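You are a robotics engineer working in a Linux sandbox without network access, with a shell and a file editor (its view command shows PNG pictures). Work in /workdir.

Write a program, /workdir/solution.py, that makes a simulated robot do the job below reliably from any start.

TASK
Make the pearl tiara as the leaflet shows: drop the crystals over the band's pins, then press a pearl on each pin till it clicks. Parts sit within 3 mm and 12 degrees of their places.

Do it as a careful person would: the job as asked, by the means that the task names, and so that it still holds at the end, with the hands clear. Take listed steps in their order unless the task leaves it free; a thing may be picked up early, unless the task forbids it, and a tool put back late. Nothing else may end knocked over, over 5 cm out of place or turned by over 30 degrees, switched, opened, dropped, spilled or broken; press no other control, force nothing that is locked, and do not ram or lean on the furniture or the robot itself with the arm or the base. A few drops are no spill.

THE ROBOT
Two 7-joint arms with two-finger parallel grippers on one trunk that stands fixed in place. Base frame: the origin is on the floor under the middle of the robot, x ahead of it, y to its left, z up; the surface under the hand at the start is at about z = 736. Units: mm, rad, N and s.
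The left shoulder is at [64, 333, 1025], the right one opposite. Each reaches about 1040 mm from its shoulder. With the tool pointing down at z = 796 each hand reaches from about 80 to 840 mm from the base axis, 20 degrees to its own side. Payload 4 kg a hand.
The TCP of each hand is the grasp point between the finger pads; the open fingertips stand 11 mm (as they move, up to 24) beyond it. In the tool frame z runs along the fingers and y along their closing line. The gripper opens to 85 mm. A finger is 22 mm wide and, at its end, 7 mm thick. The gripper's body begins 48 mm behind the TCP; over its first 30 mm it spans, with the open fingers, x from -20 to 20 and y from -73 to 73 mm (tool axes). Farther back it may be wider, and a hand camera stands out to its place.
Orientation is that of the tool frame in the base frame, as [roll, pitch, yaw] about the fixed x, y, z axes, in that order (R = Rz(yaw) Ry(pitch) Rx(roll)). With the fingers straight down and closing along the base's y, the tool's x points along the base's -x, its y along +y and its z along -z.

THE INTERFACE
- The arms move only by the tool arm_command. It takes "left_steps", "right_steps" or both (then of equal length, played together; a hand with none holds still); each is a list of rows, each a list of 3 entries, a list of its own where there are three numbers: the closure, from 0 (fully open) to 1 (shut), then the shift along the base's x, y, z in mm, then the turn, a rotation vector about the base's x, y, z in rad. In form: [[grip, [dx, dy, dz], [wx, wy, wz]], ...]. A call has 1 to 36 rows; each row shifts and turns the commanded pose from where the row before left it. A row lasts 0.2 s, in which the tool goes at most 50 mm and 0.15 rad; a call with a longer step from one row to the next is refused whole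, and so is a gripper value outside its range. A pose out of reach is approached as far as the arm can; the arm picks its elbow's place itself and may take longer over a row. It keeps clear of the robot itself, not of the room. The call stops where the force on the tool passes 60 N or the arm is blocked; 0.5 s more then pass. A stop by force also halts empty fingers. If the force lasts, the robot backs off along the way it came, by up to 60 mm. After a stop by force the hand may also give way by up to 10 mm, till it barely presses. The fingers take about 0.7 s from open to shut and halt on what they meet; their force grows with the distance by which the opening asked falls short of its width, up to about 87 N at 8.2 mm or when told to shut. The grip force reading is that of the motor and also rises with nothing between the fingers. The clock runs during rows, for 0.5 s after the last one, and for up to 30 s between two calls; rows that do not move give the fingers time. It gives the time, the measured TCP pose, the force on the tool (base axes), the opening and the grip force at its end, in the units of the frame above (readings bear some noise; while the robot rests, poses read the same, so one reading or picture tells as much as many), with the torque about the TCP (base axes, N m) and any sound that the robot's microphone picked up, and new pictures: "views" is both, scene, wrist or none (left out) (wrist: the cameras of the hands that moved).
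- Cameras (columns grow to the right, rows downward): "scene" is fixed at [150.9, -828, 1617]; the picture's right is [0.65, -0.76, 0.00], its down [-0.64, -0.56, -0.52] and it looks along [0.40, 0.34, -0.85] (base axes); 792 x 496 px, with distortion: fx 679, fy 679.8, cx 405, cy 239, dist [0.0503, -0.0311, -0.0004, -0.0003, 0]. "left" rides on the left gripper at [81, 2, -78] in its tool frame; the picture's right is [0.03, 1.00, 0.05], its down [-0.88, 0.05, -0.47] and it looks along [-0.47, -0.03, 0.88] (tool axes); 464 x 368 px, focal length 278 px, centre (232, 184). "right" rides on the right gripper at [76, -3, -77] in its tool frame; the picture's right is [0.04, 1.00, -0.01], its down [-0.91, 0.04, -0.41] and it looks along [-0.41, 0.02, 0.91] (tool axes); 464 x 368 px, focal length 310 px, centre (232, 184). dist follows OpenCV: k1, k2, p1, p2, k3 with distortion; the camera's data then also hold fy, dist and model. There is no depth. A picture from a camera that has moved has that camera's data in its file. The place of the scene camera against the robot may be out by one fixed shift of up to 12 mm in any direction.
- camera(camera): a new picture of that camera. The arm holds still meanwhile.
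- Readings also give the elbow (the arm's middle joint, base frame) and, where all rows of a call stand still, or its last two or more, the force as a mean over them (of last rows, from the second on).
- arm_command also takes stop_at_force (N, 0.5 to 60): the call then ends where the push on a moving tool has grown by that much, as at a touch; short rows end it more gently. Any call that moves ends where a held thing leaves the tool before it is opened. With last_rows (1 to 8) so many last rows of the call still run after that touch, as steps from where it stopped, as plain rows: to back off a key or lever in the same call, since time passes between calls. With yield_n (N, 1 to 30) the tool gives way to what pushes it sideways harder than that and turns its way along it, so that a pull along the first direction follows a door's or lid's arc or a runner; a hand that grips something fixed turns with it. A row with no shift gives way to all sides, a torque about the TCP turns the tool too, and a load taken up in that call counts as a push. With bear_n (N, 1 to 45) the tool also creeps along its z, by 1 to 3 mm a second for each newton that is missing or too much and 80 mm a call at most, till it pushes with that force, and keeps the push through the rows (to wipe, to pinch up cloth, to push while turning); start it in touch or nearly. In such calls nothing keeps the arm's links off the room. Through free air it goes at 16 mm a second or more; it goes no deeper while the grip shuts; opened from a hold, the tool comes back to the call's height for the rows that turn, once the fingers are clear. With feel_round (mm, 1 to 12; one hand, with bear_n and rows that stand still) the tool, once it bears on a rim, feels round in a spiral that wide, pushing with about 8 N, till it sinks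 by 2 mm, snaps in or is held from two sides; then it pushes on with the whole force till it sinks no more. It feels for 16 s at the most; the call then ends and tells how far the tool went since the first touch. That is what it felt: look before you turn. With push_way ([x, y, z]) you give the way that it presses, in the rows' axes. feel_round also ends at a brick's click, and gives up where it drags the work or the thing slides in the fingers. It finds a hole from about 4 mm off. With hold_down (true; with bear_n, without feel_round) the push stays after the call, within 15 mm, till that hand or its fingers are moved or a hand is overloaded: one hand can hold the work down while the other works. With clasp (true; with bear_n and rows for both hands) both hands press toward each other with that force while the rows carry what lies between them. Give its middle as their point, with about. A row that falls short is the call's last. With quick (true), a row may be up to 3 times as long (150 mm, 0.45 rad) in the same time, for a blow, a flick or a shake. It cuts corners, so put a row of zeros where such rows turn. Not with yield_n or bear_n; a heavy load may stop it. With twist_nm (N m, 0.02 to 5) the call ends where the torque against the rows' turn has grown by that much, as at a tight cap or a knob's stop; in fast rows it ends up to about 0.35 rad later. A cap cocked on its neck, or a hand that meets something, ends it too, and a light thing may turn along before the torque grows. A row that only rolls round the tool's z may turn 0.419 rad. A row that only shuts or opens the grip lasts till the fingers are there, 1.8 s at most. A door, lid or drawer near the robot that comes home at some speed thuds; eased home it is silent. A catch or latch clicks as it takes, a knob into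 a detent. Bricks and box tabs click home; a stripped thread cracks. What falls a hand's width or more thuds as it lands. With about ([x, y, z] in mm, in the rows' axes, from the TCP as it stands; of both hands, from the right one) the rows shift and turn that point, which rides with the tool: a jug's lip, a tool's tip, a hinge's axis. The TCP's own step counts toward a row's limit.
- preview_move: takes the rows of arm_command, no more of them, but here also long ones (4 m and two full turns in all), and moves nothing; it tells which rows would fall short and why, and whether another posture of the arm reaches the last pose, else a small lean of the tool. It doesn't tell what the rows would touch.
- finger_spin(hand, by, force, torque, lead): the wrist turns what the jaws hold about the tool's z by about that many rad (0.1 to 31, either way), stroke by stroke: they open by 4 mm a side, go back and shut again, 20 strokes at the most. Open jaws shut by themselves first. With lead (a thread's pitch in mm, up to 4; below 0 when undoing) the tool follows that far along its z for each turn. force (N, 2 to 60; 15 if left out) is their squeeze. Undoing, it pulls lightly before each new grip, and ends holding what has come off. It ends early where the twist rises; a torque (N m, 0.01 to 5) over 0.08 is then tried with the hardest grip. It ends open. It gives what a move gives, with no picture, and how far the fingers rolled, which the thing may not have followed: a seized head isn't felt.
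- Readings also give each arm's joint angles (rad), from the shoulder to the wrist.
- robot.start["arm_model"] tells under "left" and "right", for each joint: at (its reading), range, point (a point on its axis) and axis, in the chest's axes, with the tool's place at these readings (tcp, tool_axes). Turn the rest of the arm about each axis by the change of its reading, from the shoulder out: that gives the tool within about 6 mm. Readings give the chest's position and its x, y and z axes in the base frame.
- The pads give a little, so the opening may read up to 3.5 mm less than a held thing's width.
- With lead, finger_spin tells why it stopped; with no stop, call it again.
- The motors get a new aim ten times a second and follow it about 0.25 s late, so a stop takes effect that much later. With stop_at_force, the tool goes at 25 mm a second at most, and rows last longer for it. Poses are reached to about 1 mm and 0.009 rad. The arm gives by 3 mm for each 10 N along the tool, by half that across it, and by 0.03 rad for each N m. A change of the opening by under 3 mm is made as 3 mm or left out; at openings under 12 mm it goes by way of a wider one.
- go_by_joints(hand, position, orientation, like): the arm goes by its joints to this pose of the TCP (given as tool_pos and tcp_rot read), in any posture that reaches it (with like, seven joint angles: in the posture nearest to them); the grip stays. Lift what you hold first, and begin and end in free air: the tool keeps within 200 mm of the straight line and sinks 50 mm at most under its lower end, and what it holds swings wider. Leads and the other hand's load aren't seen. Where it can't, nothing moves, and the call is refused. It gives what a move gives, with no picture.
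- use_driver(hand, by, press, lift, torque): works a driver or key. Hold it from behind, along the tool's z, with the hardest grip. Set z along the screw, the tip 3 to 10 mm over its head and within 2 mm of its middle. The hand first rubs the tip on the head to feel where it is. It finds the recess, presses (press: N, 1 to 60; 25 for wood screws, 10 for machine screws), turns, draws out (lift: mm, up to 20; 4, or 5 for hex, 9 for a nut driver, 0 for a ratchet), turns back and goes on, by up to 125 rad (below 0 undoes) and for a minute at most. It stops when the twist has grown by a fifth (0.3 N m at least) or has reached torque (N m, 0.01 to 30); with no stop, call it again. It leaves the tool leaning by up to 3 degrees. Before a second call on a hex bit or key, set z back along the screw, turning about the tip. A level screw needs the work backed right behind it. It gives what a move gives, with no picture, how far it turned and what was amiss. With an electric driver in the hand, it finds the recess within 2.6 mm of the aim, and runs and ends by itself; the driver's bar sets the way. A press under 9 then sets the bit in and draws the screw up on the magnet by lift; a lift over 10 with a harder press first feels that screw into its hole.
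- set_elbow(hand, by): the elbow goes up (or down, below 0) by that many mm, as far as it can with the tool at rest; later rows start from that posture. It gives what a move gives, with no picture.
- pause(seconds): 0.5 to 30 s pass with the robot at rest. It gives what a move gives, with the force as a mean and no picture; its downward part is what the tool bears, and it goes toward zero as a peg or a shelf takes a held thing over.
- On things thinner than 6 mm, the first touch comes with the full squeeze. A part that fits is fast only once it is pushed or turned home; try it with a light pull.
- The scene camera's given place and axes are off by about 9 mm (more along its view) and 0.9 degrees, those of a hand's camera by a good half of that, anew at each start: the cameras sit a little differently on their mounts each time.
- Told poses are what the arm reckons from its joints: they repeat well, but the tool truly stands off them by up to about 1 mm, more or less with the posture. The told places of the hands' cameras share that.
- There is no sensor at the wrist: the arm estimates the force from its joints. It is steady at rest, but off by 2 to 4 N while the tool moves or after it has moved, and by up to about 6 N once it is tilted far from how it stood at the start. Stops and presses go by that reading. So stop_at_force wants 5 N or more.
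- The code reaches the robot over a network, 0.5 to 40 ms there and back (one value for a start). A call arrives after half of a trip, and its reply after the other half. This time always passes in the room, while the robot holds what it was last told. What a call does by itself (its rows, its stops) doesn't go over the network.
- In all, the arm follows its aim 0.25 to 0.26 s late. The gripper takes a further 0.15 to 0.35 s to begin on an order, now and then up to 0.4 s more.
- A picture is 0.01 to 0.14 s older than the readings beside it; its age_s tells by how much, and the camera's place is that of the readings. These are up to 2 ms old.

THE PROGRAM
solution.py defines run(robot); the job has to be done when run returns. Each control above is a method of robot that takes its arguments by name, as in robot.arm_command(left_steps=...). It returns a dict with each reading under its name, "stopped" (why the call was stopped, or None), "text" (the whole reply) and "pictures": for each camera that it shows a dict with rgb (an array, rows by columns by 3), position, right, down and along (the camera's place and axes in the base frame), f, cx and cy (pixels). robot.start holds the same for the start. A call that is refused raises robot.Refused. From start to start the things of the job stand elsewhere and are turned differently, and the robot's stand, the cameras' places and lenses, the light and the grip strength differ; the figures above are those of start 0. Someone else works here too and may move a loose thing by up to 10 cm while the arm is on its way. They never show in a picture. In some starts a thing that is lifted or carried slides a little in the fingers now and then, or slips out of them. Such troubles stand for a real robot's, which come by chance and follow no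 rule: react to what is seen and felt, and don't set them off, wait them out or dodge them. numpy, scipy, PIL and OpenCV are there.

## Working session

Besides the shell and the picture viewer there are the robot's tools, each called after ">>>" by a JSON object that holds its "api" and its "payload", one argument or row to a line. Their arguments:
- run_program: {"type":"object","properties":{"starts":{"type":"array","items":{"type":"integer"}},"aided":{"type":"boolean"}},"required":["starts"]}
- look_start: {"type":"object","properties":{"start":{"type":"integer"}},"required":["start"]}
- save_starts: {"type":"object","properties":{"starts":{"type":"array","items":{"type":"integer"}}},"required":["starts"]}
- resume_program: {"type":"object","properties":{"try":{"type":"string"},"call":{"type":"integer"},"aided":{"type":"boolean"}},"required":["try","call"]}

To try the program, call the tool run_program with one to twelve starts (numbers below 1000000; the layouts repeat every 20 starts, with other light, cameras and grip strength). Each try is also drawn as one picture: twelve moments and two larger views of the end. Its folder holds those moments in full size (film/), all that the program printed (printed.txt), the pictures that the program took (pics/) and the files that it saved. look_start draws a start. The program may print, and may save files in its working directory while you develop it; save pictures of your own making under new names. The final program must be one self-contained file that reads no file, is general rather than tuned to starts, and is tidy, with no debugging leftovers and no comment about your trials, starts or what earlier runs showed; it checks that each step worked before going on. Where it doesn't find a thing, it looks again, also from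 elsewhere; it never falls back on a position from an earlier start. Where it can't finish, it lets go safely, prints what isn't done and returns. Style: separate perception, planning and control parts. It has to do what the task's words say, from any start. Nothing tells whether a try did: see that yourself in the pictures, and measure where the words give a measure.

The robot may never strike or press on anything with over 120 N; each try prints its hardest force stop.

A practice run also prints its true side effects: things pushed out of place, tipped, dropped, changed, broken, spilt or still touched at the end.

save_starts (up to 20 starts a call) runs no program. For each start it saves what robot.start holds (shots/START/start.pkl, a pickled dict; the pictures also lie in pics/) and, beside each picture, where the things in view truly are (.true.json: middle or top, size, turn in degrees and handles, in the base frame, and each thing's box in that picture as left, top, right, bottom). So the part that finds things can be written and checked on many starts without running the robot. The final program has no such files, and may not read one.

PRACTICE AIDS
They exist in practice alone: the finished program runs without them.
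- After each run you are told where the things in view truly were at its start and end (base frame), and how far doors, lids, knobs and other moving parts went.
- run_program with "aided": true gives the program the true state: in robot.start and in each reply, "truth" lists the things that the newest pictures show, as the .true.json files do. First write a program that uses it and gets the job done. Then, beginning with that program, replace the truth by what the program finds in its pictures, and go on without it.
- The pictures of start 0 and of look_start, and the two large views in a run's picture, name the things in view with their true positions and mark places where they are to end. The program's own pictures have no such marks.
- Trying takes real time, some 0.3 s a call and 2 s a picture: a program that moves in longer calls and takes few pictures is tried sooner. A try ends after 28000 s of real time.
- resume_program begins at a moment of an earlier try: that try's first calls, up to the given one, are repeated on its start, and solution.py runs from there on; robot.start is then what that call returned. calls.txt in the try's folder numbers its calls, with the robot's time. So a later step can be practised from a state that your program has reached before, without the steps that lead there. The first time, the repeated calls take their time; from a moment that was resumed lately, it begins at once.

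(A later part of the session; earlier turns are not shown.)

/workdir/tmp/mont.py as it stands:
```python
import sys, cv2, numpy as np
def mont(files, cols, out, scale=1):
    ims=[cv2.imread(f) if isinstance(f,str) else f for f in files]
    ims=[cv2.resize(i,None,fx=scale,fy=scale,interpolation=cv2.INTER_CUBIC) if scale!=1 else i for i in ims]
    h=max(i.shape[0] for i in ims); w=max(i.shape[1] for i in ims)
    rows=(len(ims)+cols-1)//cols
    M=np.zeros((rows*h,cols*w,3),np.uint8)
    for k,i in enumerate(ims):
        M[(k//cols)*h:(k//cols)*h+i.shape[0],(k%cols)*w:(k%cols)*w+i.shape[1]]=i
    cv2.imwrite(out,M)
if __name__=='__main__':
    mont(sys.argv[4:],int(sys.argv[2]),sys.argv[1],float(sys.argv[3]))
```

View /workdir/tmp/d.png

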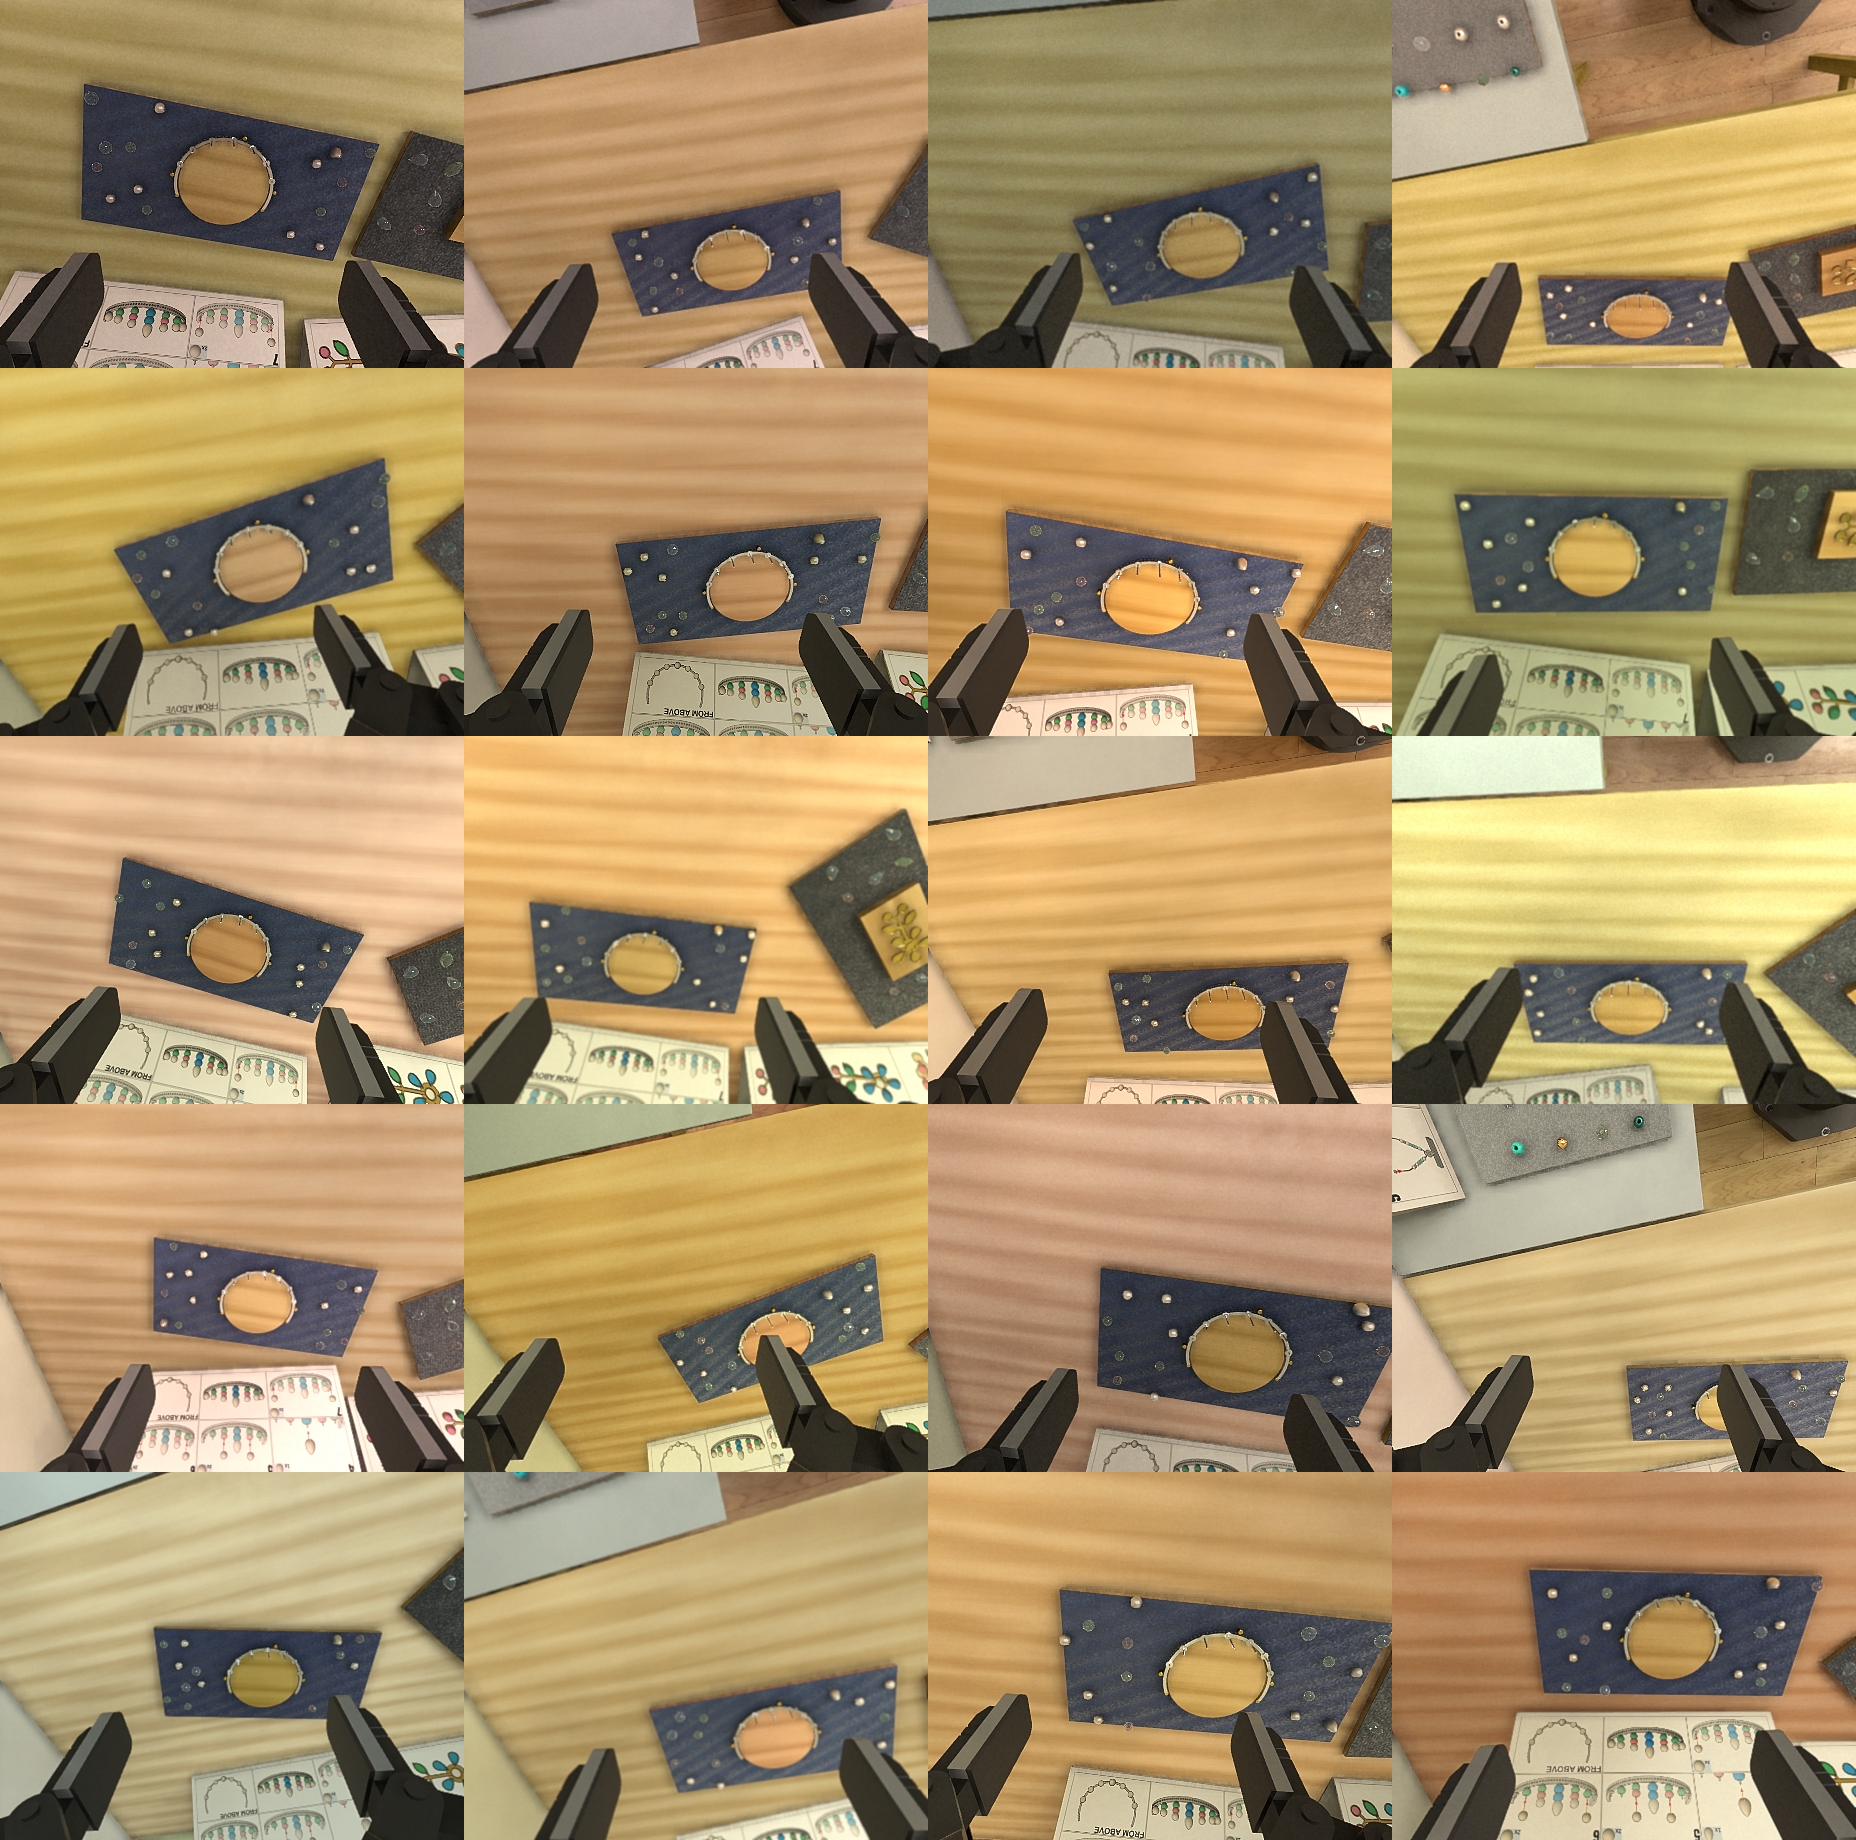

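```bash
cd /workdir && mkdir -p dev && cat > dev/xlib.py <<'E'
import numpy as np, cv2, pickle, json, time
from scipy.spatial.transform import Rotation as Rot
np.set_printoptions(precision=2,suppress=True,linewidth=200)
DOWN=np.diag([-1.,1.,-1.])
def ori(yaw=0,pitch=0,roll=0):
    return Rot.from_euler('z',yaw,degrees=True).as_matrix()@Rot.from_euler('y',-pitch,degrees=True).as_matrix()@Rot.from_euler('x',roll,degrees=True).as_matrix()@DOWN
class Arm:
    def __init__(s,robot,hand='right'):
        s.r=robot;s.h=hand;s.last=robot.start;s.grip=max(0.,1-robot.start[hand+'_grip_width']/85.2);s.log=[]
    @property
    def p(s): return np.array(s.last[s.h+'_tool_pos'],float)
    @property
    def R(s): return Rot.from_euler('xyz',s.last[s.h+'_tcp_rot']).as_matrix()
    @property
    def F(s): return np.array(s.last[s.h+'_force'],float)
    @property
    def w(s): return s.last[s.h+'_grip_width']
    def rows(s,rows,**k):
        s.last=s.r.arm_command(**{s.h+'_steps':rows},**k); return s.last
    def go(s,p=None,R=None,grip=None,step=40,hold=0,**k):
        if grip is not None: s.grip=float(grip)
        d=np.zeros(3) if p is None else np.array(p,float)-s.p
        w=np.zeros(3) if R is None else Rot.from_matrix(R@s.R.T).as_rotvec()
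        n=int(max(1,np.ceil(np.linalg.norm(d)/step),np.ceil(np.linalg.norm(w)/0.13)))
        return s.rows([[s.grip,(d/n).tolist(),(w/n).tolist()]]*n+[[s.grip,[0,0,0],[0,0,0]]]*hold,**k)
    def pic(s,tag='',cam=None):
        o=s.r.camera(camera=cam or s.h); o['tag']=tag; s.log.append(o); return o
    def say(s,t=''):
        print(t,s.last['time'],s.p,s.last[s.h+'_tcp_rot'],'F',s.F,'w',s.w,s.last[s.h+'_gripper_force'],s.last['stopped'])
    def save(s): pickle.dump(s.log,open('log.pkl','wb'))
E
cat dev/xlib.py - > solution.py <<'E'
def run(robot):
    a=Arm(robot)
    print(robot.start.keys()); print(robot.start['truth'])
    # leaflet
    for y in (-480,-620):
        a.go([640,y,960],ori(-10,30)); a.say(); o=a.pic('leaf')
    print(o['text'],o.keys())
    a.go([580,-560,1000],ori(-10,25)); a.say(); a.pic('leaf')
    a.go([480,-510,900],ori(-9,0)); a.say(); a.pic()
    a.go([470,-505,850],ori(-9,0)); a.say(); a.pic()
    a.go([465,-503,815],ori(-9,0)); a.say(); a.pic()
    a.go([440,-500,810],ori(-9,20)); a.say(); a.pic()
    a.go([430,-498,795],ori(-9,30)); a.say(); a.pic()
    print(a.last['text'])
    a.go([430,-498,850],ori(-9,0)); a.say()
    a.go([520,-650,850],ori(0,0)); a.say(); a.pic()
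    a.go([520,-650,800],ori(0,0)); a.say(); a.pic()
    a.go([510,-370,850],ori(0,0)); a.say(); a.pic()
    a.go([510,-370,800],ori(0,0)); a.say(); a.pic()
    a.go([450,-370,790],ori(0,25)); a.say(); a.pic()
    a.go([450,-370,850],ori(0,0)); a.say()
    for g in (0.5,0.6,0.7,0.75,0.8,0.85,0.9,1.0):
        a.go(grip=g,hold=2); a.say(g); a.pic()
    a.save()
E
```

```text
(no output)
```

>>> {"api": "run_program", "payload": {
  "starts": [0],
  "aided": true
}}

```text
start 0: the program ran to its end; ended at 35 s after 44 calls; force stops 0; side effects: none; picture: runs/002_start0/film.png
truly, at the start (base frame, mm): green tiara crystal middle [565.0, -375.0, 752.0], turned -177.0 degrees; green tiara crystal middle [571.0, -620.0, 752.0], turned 111.0 degrees; pink tiara crystal middle [510.0, -682.0, 752.0], turned 65.0 degrees; large blue tiara crystal middle [483.0, -667.0, 753.0], turned 92.0 degrees; large blue tiara crystal middle [422.0, -677.0, 753.0], turned 33.0 degrees; green tiara crystal middle [481.0, -635.0, 752.0], turned -10.0 degrees; pink tiara crystal middle [519.0, -353.0, 752.0], turned -46.0 degrees; green tiara crystal middle [476.0, -324.0, 752.0], turned -145.0 degrees; round tiara pearl middle [493.0, -392.0, 753.0], turned -54.0 degrees; round tiara pearl middle [603.0, -414.0, 753.0], turned 174.0 degrees; round tiara pearl middle [622.0, -368.0, 753.0], turned -105.0 degrees; tiara drop pearl middle [478.0, -370.0, 757.0], turned 41.0 degrees; round tiara pearl middle [430.0, -595.0, 753.0], turned -140.0 degrees; round tiara pearl middle [555.0, -668.0, 753.0], turned 152.0 degrees; round tiara pearl middle [539.0, -629.0, 753.0], turned 134.0 degrees; tiara band middle [506.0, -510.0, 768.0], turned -99.0 degrees
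truly, at the end (base frame, mm): green tiara crystal middle [565.0, -375.0, 752.0], turned -177.0 degrees; green tiara crystal middle [571.0, -620.0, 752.0], turned 111.0 degrees; pink tiara crystal middle [510.0, -682.0, 752.0], turned 65.0 degrees; large blue tiara crystal middle [483.0, -667.0, 753.0], turned 92.0 degrees; large blue tiara crystal middle [422.0, -677.0, 753.0], turned 33.0 degrees; green tiara crystal middle [481.0, -635.0, 752.0], turned -10.0 degrees; pink tiara crystal middle [519.0, -353.0, 752.0], turned -46.0 degrees; green tiara crystal middle [476.0, -324.0, 752.0], turned -145.0 degrees; round tiara pearl middle [493.0, -392.0, 753.0], turned -54.0 degrees; round tiara pearl middle [603.0, -414.0, 753.0], turned 174.0 degrees; round tiara pearl middle [622.0, -368.0, 753.0], turned -105.0 degrees; tiara drop pearl middle [478.0, -370.0, 757.0], turned 41.0 degrees; round tiara pearl middle [430.0, -595.0, 753.0], turned -140.0 degrees; round tiara pearl middle [555.0, -668.0, 753.0], turned 152.0 degrees; round tiara pearl middle [539.0, -629.0, 753.0], turned 134.0 degrees; blue petal stone middle [483.0, -258.0, 753.0], turned -82.0 degrees
   899.5] [3.141, 0.002, 2.988] F [ 2.7  0.2 -0.6] w 85.2 0.0 None
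 6.6 [ 469.2 -505.1  849.3] [3.14, -0.005, 2.986] F [1.1 0.1 0. ] w 85.2 0.1 None
 7.4 [ 465.8 -503.1  815.4] [3.14, -0.004, 2.986] F [ 0.5 -1.6  0.3] w 85.2 0.0 None
 8.9 [ 439.9 -499.8  810.1] [-3.138, 0.354, 2.983] F [ 0.2 -0.2  0.2] w 85.2 0.0 None
 10.5 [ 430.5 -498.6  795.1] [3.138, 0.522, 2.981] F [ 1.3 -2.   0.7] w 85.2 0.0 None
time: 10.5
left_tool_pos: [375.5, -14.3, 1019.9]
left_tcp_rot: [3.141, 0.0, 3.138]
left_force: [0.6, -0.4, -0.4]
left_moment: [0.05, 0.09, 0.07]
left_grip_width: 85.2
left_gripper_force: 0.1
left_joint angles: [0.862, 0.398, 0.052, 1.44, -0.021, 1.304, 2.337]
left_elbow: [171.0, 208.9, 1412.1]
right_tool_pos: [430.5, -498.6, 795.1]
right_tcp_rot: [3.138, 0.522, 2.981]
right_force: [1.3, -2.0, 0.7]
right_moment: [0.24, 0.05, 0.41]
right_grip_width: 85.2
right_gripper_force: 0.0
right_joint angles: [-1.206, 0.805, -0.874, 2.443, -0.726, -0.525, -1.895]
right_elbow: [159.9, -613.1, 1320.1]
right joints allow a turn about the tool's z of: [1.745, -6.283]
chest position: [-0.0, -0.2, 1024.9]
chest axes: [[1.0, 0.0, 0.0], [0.0, 1.0, 0.0001], [0.0, -0.0001, 1.0]]
 13.5 [ 429.1 -497.9  850.5] [-3.14, 0.005, 2.985] F [ 0.7  0.2 -0.8] w 85.2 0.0 None
 15.0 [ 520.9 -649.7  848.7] [3.134, -0.01, -3.136] F [0.3 0.5 1.4] w 85.2 0.1 None
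 16.0 [ 520.9 -650.2  800.6] [-3.133, 0.004, 3.138] F [ 0.5 -1.5  1.3] w 85.2 0.1 None
 18.1 [ 508.5 -370.6  850.1] [-3.138, 0.003, 3.138] F [-0.1 -2.  -0.6] w 85.2 0.1 None
 19.1 [ 510.2 -369.7  799.6] [3.136, -0.003, -3.136] F [ 0.1 -0.4 -0.9] w 85.2 0.1 None
 21.1 [ 450.5 -369.7  790.2] [-3.142, 0.437, 3.139] F [ 1.6  1.3 -1.3] w 85.2 0.1 None
 23.1 [ 449.6 -369.7  850.8] [-3.138, 0.002, -3.14] F [ 1.4  0.3 -1.4] w 85.2 0.0 None
0.5 24.9 [ 449.7 -370.1  850.1] [-3.138, 0.002, 3.142] F [ 1.  -0.3 -0.9] w 42.8 0.0 None
0.6 26.4 [ 449.7 -370.   850.1] [-3.138, 0.002, 3.142] F [ 0.8 -0.3 -1.1] w 33.6 0.1 None
0.7 27.8 [ 449.6 -370.   850.1] [-3.138, 0.002, 3.142] F [ 1.1 -0.1 -1. ] w 25.9 0.3 None
0.75 29.4 [ 449.7 -370.   850.1] [-3.138, 0.002, 3.142] F [ 1.  -0.2 -1.2] w 20.8 0.4 None
0.8 30.5 [ 449.7 -370.1  850.1] [-3.138, 0.002, 3.142] F [ 1.1 -0.4 -0.8] w 16.8 0.0 None
0.85 31.9 [ 449.7 -370.1  850.1] [-3.138, 0.002, 3.142] F [ 1.1 -0.2 -1.1] w 12.8 0.0 None
0.9 33.5 [ 449.7 -370.1  850.1] [-3.138, 0.002, 3.142] F [ 1.1 -0.2 -1. ] w 7.6 0.1 None
1.0 35.0 [ 449.7 -370.1  850.1] [-3.138, 0.002, 3.142] F [ 1.  -0.1 -1.3] w 0.0 69.3 None
```

```bash
cd /workdir && ls runs/002_start0 runs/002_start0/*/ && head -c 5000 runs/002_start0/printed.txt | tail -c 2500; head -20 runs/002_start0/calls.txt; python3 - <<'E'
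import pickle,cv2,sys
sys.path.insert(0,'tmp')
from mont import mont
L=pickle.load(open('runs/002_start0/log.pkl','rb'))
ims=[o['pictures']['right']['rgb'][...,::-1] for o in L]
mont([i[::-1,::-1] for i in ims[:3]],2,'tmp/a.png',2)
mont(ims[4:8],2,'tmp/b.png',2)
mont(ims[9:13],2,'tmp/c.png',2)
E
```

```text
runs/002_start0:
calls.txt
film
film.png
log.pkl
pics
printed.txt
solution.py

runs/002_start0/film/:
00_0s.png
01_6s.png
02_6s.png
03_13s.png
04_13s.png
05_19s.png
06_19s.png
07_25s.png
08_25s.png
09_31s.png
10_31s.png
11_35s.png

runs/002_start0/pics/:
000_left.json
000_left.png
000_right.json
000_right.png
000_scene.json
000_scene.png
002_right.json
002_right.png
004_right.json
004_right.png
006_right.json
006_right.png
009_right.json
009_right.png
011_right.json
011_right.png
013_right.json
013_right.png
015_right.json
015_right.png
017_right.json
017_right.png
021_right.json
021_right.png
023_right.json
023_right.png
025_right.json
025_right.png
028_right.json
028_right.png
030_right.json
030_right.png
034_right.json
034_right.png
036_right.json
036_right.png
038_right.json
038_right.png
040_right.json
040_right.png
043_right.json
043_right.png
045_right.json
045_right.png
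047_right.json
047_right.png
049_right.json
049_right.png
 tiara pearl', 'centre': [539.0, -629.0, 753.0], 'size': [13.0, 13.0, 12.0], 'yaw': 134.0, 'tilt': 0, 'foot_top_z': [747.0, 759.0]}, {'name': 'tiara band', 'centre': [506.0, -510.0, 768.0], 'size': [133.0, 92.0, 42.0], 'yaw': -99.0, 'tilt': 0, 'foot_top_z': [747.0, 789.0]}]
 1.7 [ 639.6 -479.9  959.3] [-3.14, 0.52, 2.965] F [-0.6  1.8 -0.7] w 85.2 0.0 None
 3.1 [ 641.2 -619.9  960.3] [3.135, 0.525, 2.972] F [ 2.6  0.8 -0.3] w 85.2 0.1 None
taken dict_keys(['stopped', 'text', 'taken', 'truth', 'pictures', 'tag'])
 4.3 [ 578.9 -560.2 1000.7] [-3.137, 0.44, 2.96] F [-0.7  0.   0.1] w 85.2 0.1 None
 5.7 [ 480.9 -509.   899.5] [3.141, 0.002, 2.988] F [ 2.7  0.2 -0.6] w 85.2 0.0 None
 6.6 [ 469.2 -505.1  849.3] [3.14, -0.005, 2.986] F [1.1 0.1 0. ] w 85.2 0.1 None
 7.4 [ 465.8 -503.1  815.4] [3.14, -0.004, 2.986] F [ 0.5 -1.6  0.3] w 85.2 0.0 None
 8.9 [ 439.9 -499.8  810.1] [-3.138, 0.354, 2.983] F [ 0.2 -0.2  0.2] w 85.2 0.0 None
 10.5 [ 430.5 -498.6  795.1] [3.138, 0.522, 2.981] F [ 1.3 -2.   0.7] w 85.2 0.0 None
time: 10.5
left_tool_pos: [375.5, -14.3, 1019.9]
left_tcp_rot: [3.141, 0.0, 3.138]
left_force: [0.6, -0.4, -0.4]
left_moment: [0.05, 0.09, 0.07]
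left_grip_width: 85.2
left_gripper_force: 0.1
left_joint angles: [0.862, 0.398, 0.052, 1.44, -0.021, 1.304, 2.337]
left_elbow: [171.0, 208.9, 1412.1]
right_tool_pos: [430.5, -498.6, 795.1]
right_tcp_rot: [3.138, 0.522, 2.981]
right_force: [1.3, -2.0, 0.7]
right_moment: [0.24, 0.05, 0.41]
right_grip_width: 85.2
right_gripper_force: 0.0
right_joint angles: [-1.206, 0.805, -0.874, 2.443, -0.726, -0.525, -1.895]
right_elbow: [159.9, -613.1, 1320.1]
right joints allow a turn about the tool's z of: [1.745, -6.283]
chest position: [-0.0, -0.2, 1024.9]
chest axes: [[1.0, 0.0, 0.0], [0.0, 1.0, 0.0001], [0.0, -0.0001, 1.0]]
 13.5 [ 429.1 -497.9  850.5] [-3.14, 0.005, 2.985] F [ 0.7  0.2 -0.8] w 85.2 0.0 None
 15.0 [ 520.9 -649.7  848.7] [3.134, -0.01, -3.136] F [0.3 0.5 1.4] w 85.2 0.1 None
 16.0 [ 520.9 -650.2  800.6] [-3.133, 0.004, 3.138] F [ 0.5 -1.5  1.3] w 85.2 0.1 None
 18.1 [ 508.5 -370.6  850.1] [-3.138, 0.003, 3.138] F [-0.1 -2.  -0.6] w 85.2 0.1 None
 19.1 [ 510.2 -369.7  799.6] [3.136, -0.003, -3.136] F [ 0.1 -0.4 -0.9] w 85.2 0.1 None
 21.1 [ 450.5 -369.7  790.2] [-3.142, 0.437, 3.139] F [ 1.6  1.3 -1.3] w 85.2 0.1 None
 23.1 [ 449.6 -369.7  850.8] [-3.138, 0.002, -3.14] F [ 1.4  0.3 -1.4] w 85.2 0.0 None
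0.5 24.9 [ 449.7 -370.1  850.1] [-3.138, 0.002, 3.142] F [ 1.  -0.3 -0.9] w 42.8 0.0 None
0.6 26.4 [ 1 1.7 s arm_command
2 1.8 s camera
3 3.1 s arm_command
4 3.1 s camera
5 4.3 s arm_command
6 4.3 s camera
7 5.7 s arm_command
8 5.7 s camera
9 6.6 s arm_command
10 6.6 s camera
11 7.4 s arm_command
12 7.4 s camera
13 8.9 s arm_command
14 9.0 s camera
15 10.5 s arm_command
16 10.5 s camera
17 13.5 s arm_command
18 15.0 s arm_command
19 15.0 s camera
20 16.0 s arm_command
```

View /workdir/tmp/a.png

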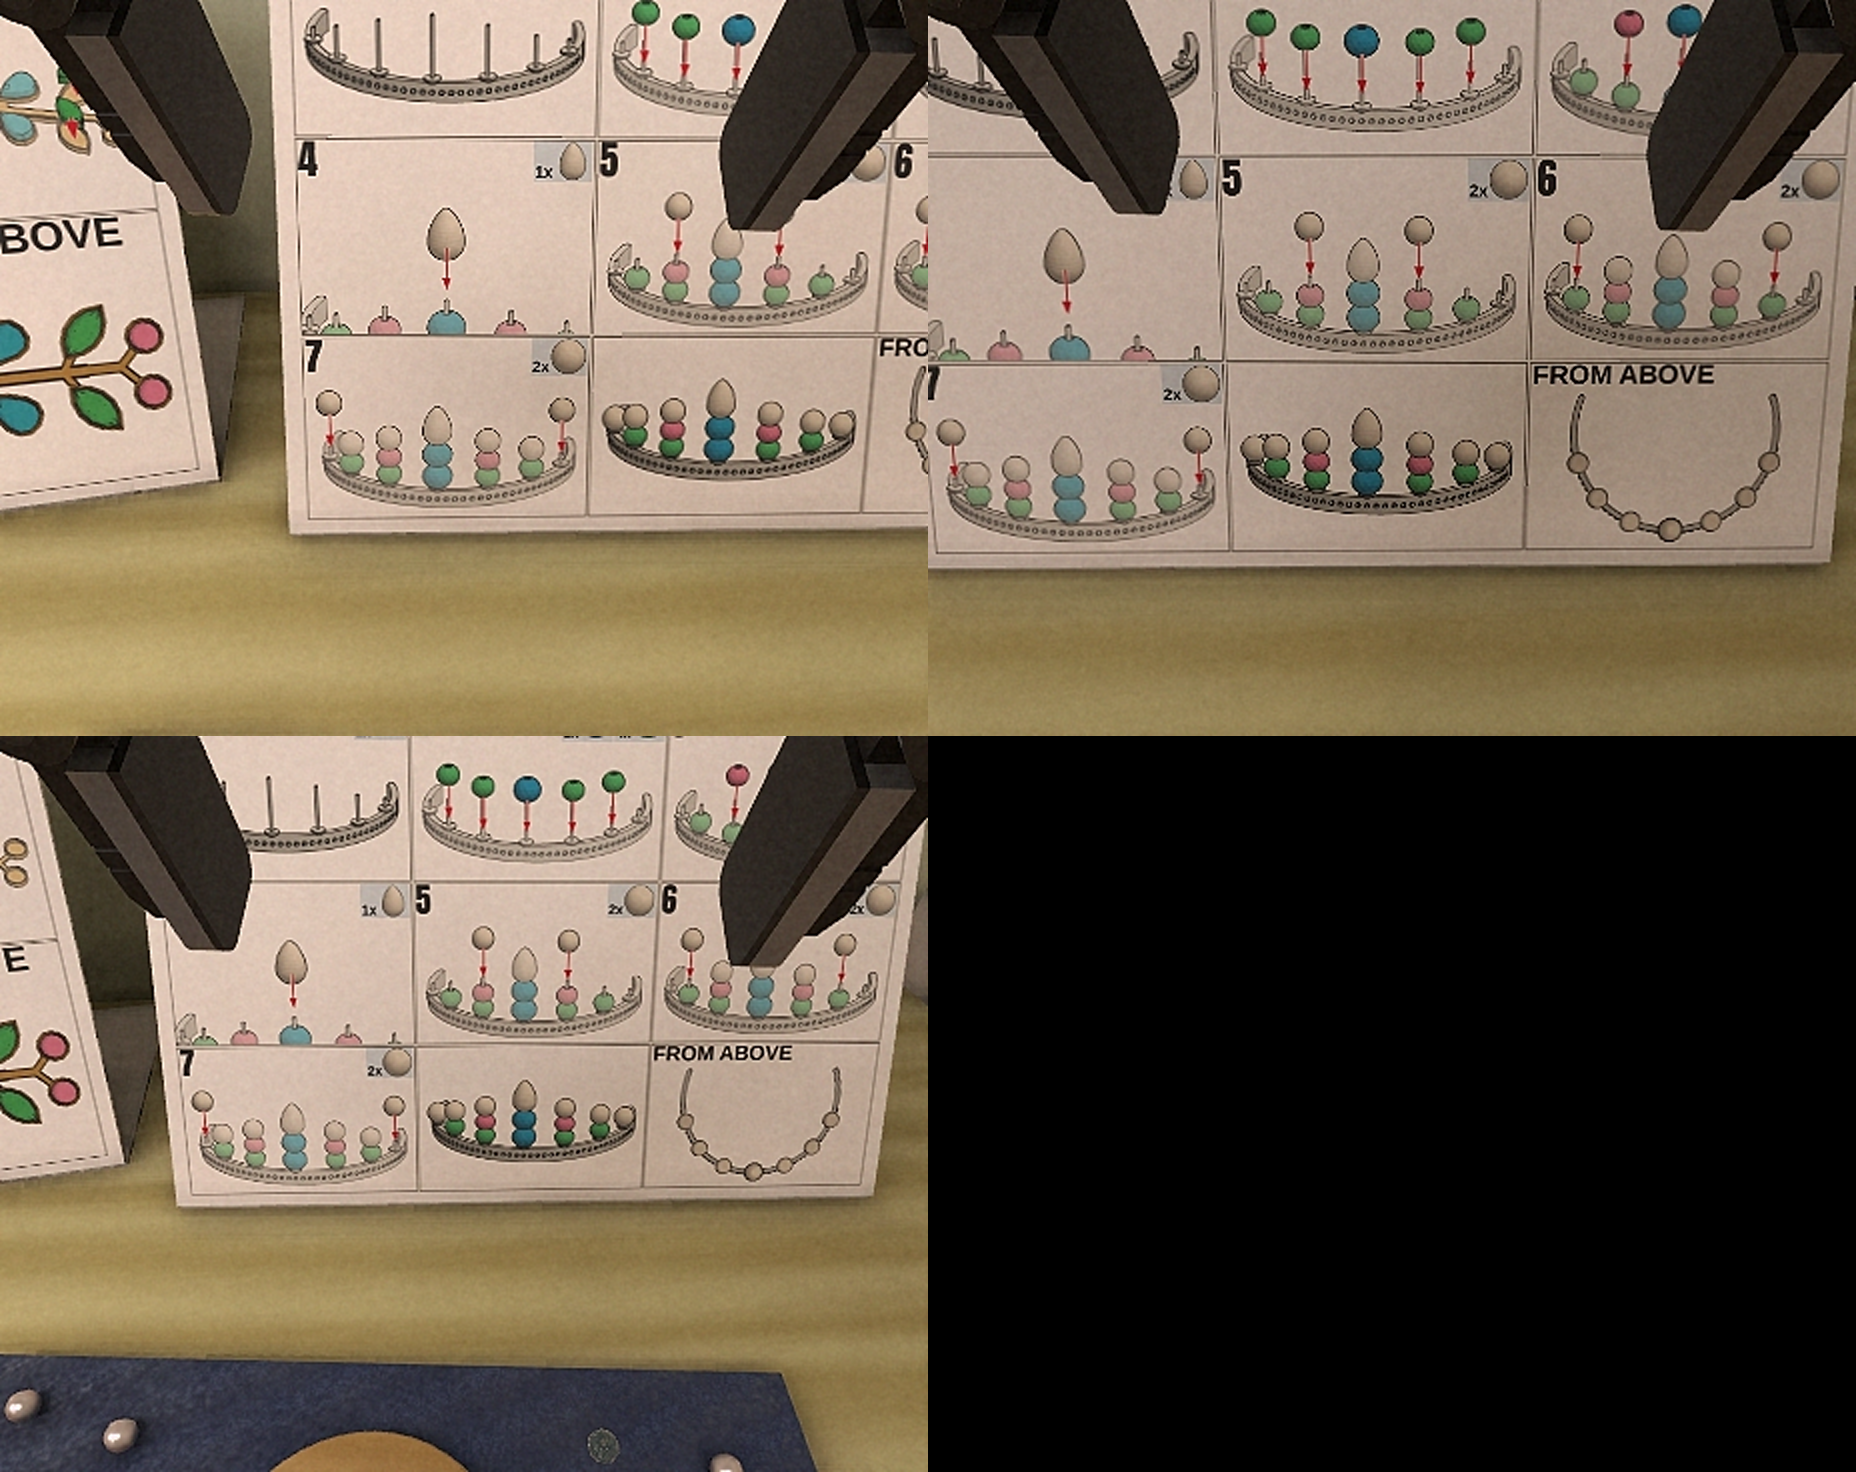

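View /workdir/tmp/b.png

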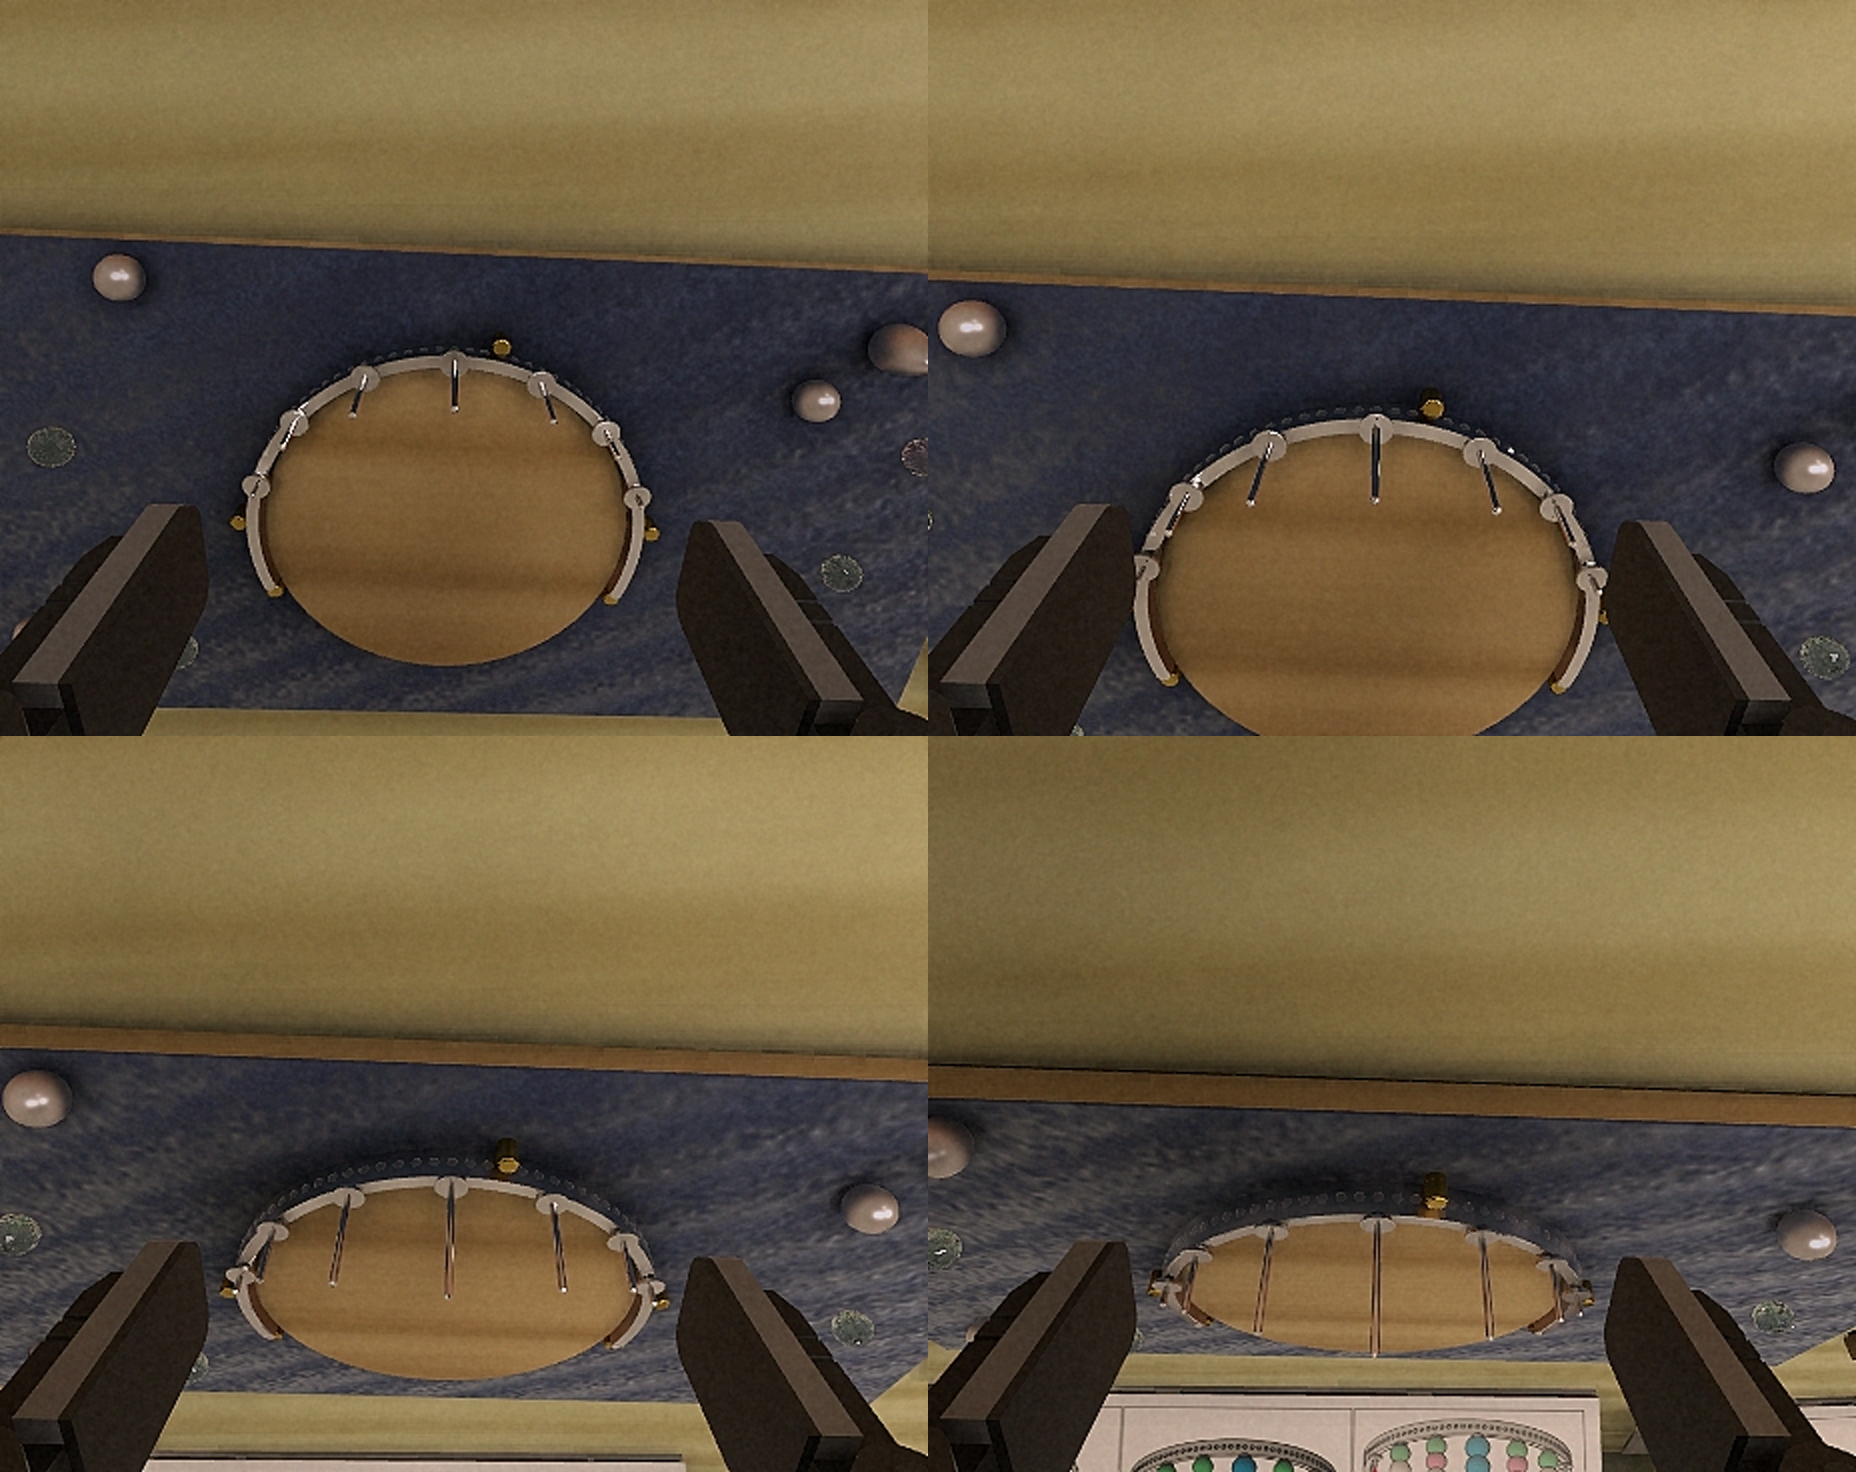

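View /workdir/tmp/c.png

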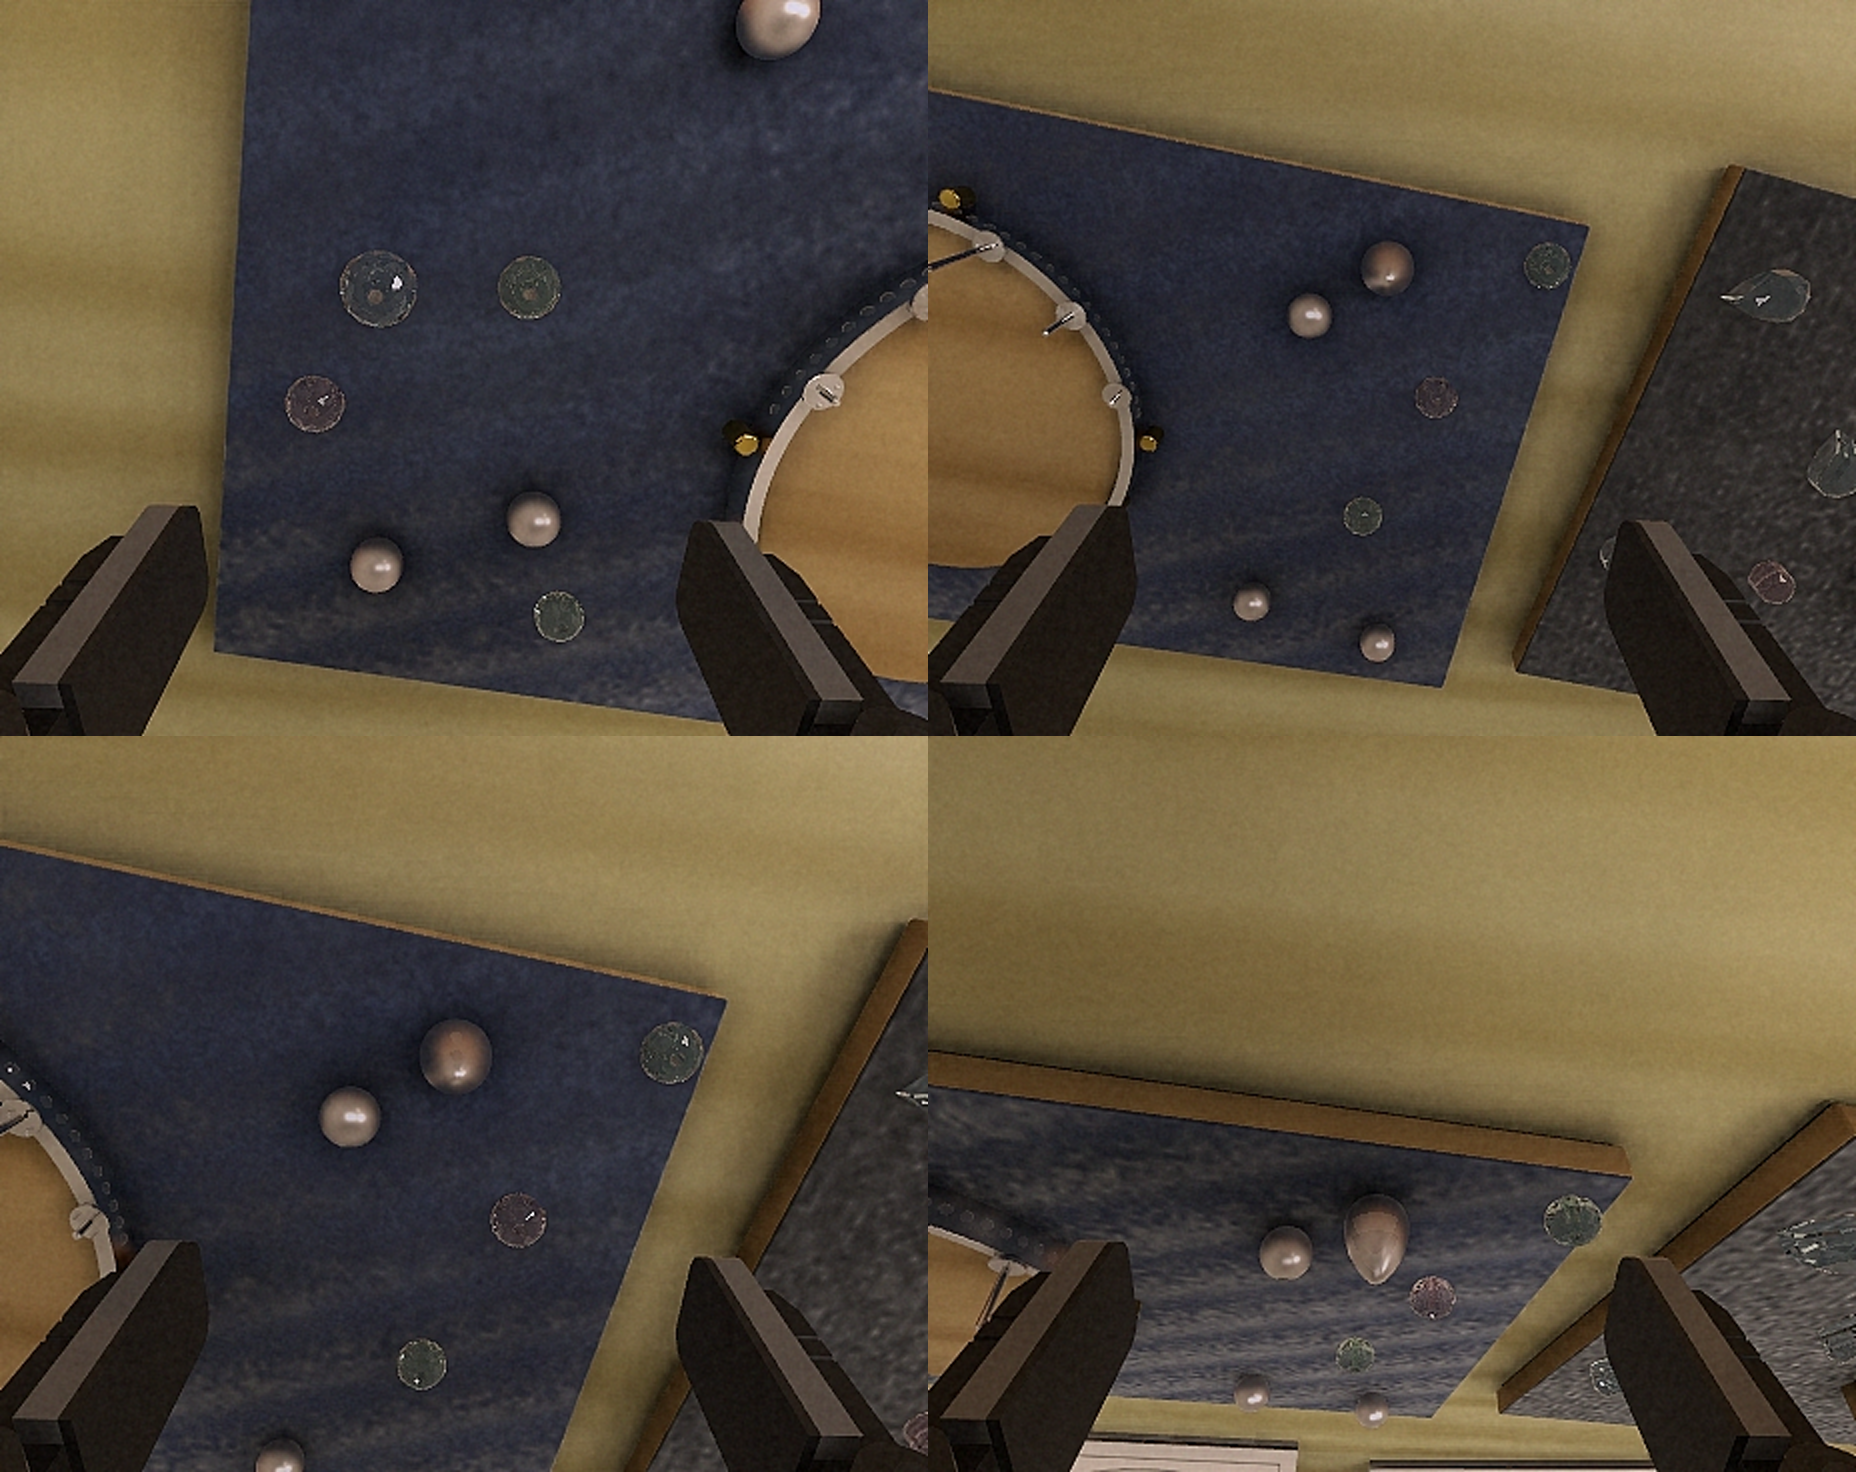

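>>> {"api": "look_start", "payload": {
  "start": 0
}}

```text
time: 0.0
left_tool_pos: [375.5, -14.5, 1019.9]
left_tcp_rot: [3.141, 0.0, 3.138]
left_force: [0.0, 0.0, 0.0]
left_moment: [0.0, 0.0, 0.0]
left_grip_width: 85.2
left_gripper_force: 0.0
left_joint angles: [0.862, 0.4, 0.054, 1.438, -0.021, 1.304, 2.337]
left_elbow: [171.0, 208.9, 1412.1]
right_tool_pos: [437.4, -513.4, 1061.8]
right_tcp_rot: [-3.141, 0.002, 3.142]
right_force: [0.0, 0.0, 0.0]
right_moment: [0.0, 0.0, 0.0]
right_grip_width: 85.2
right_gripper_force: 0.1
right_joint angles: [0.084, 0.304, 0.742, 1.515, -0.208, 1.401, -2.471]
right_elbow: [190.0, -326.0, 1425.3]
chest position: [-0.0, -0.1, 1024.9]
chest axes: [[1.0, -0.0004, 0.0], [0.0004, 1.0, 0.0], [0.0, 0.0, 1.0]]
pictures: runs/003_start0/pics/000_scene.png, runs/003_start0/pics/000_right.png, runs/003_start0/pics/000_left.png
```

```bash
cd /workdir && python3 - <<'E'
import pickle,cv2,sys
sys.path.insert(0,'tmp')
from mont import mont
L=pickle.load(open('runs/002_start0/log.pkl','rb'))
ims=[o['pictures']['right']['rgb'][...,::-1] for o in L]
mont([ims[5][185:305,95:355],ims[6][190:310,95:355],ims[7][205:325,95:355]],1,'tmp/a.png',5)
E
```

```text
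(no output)
```

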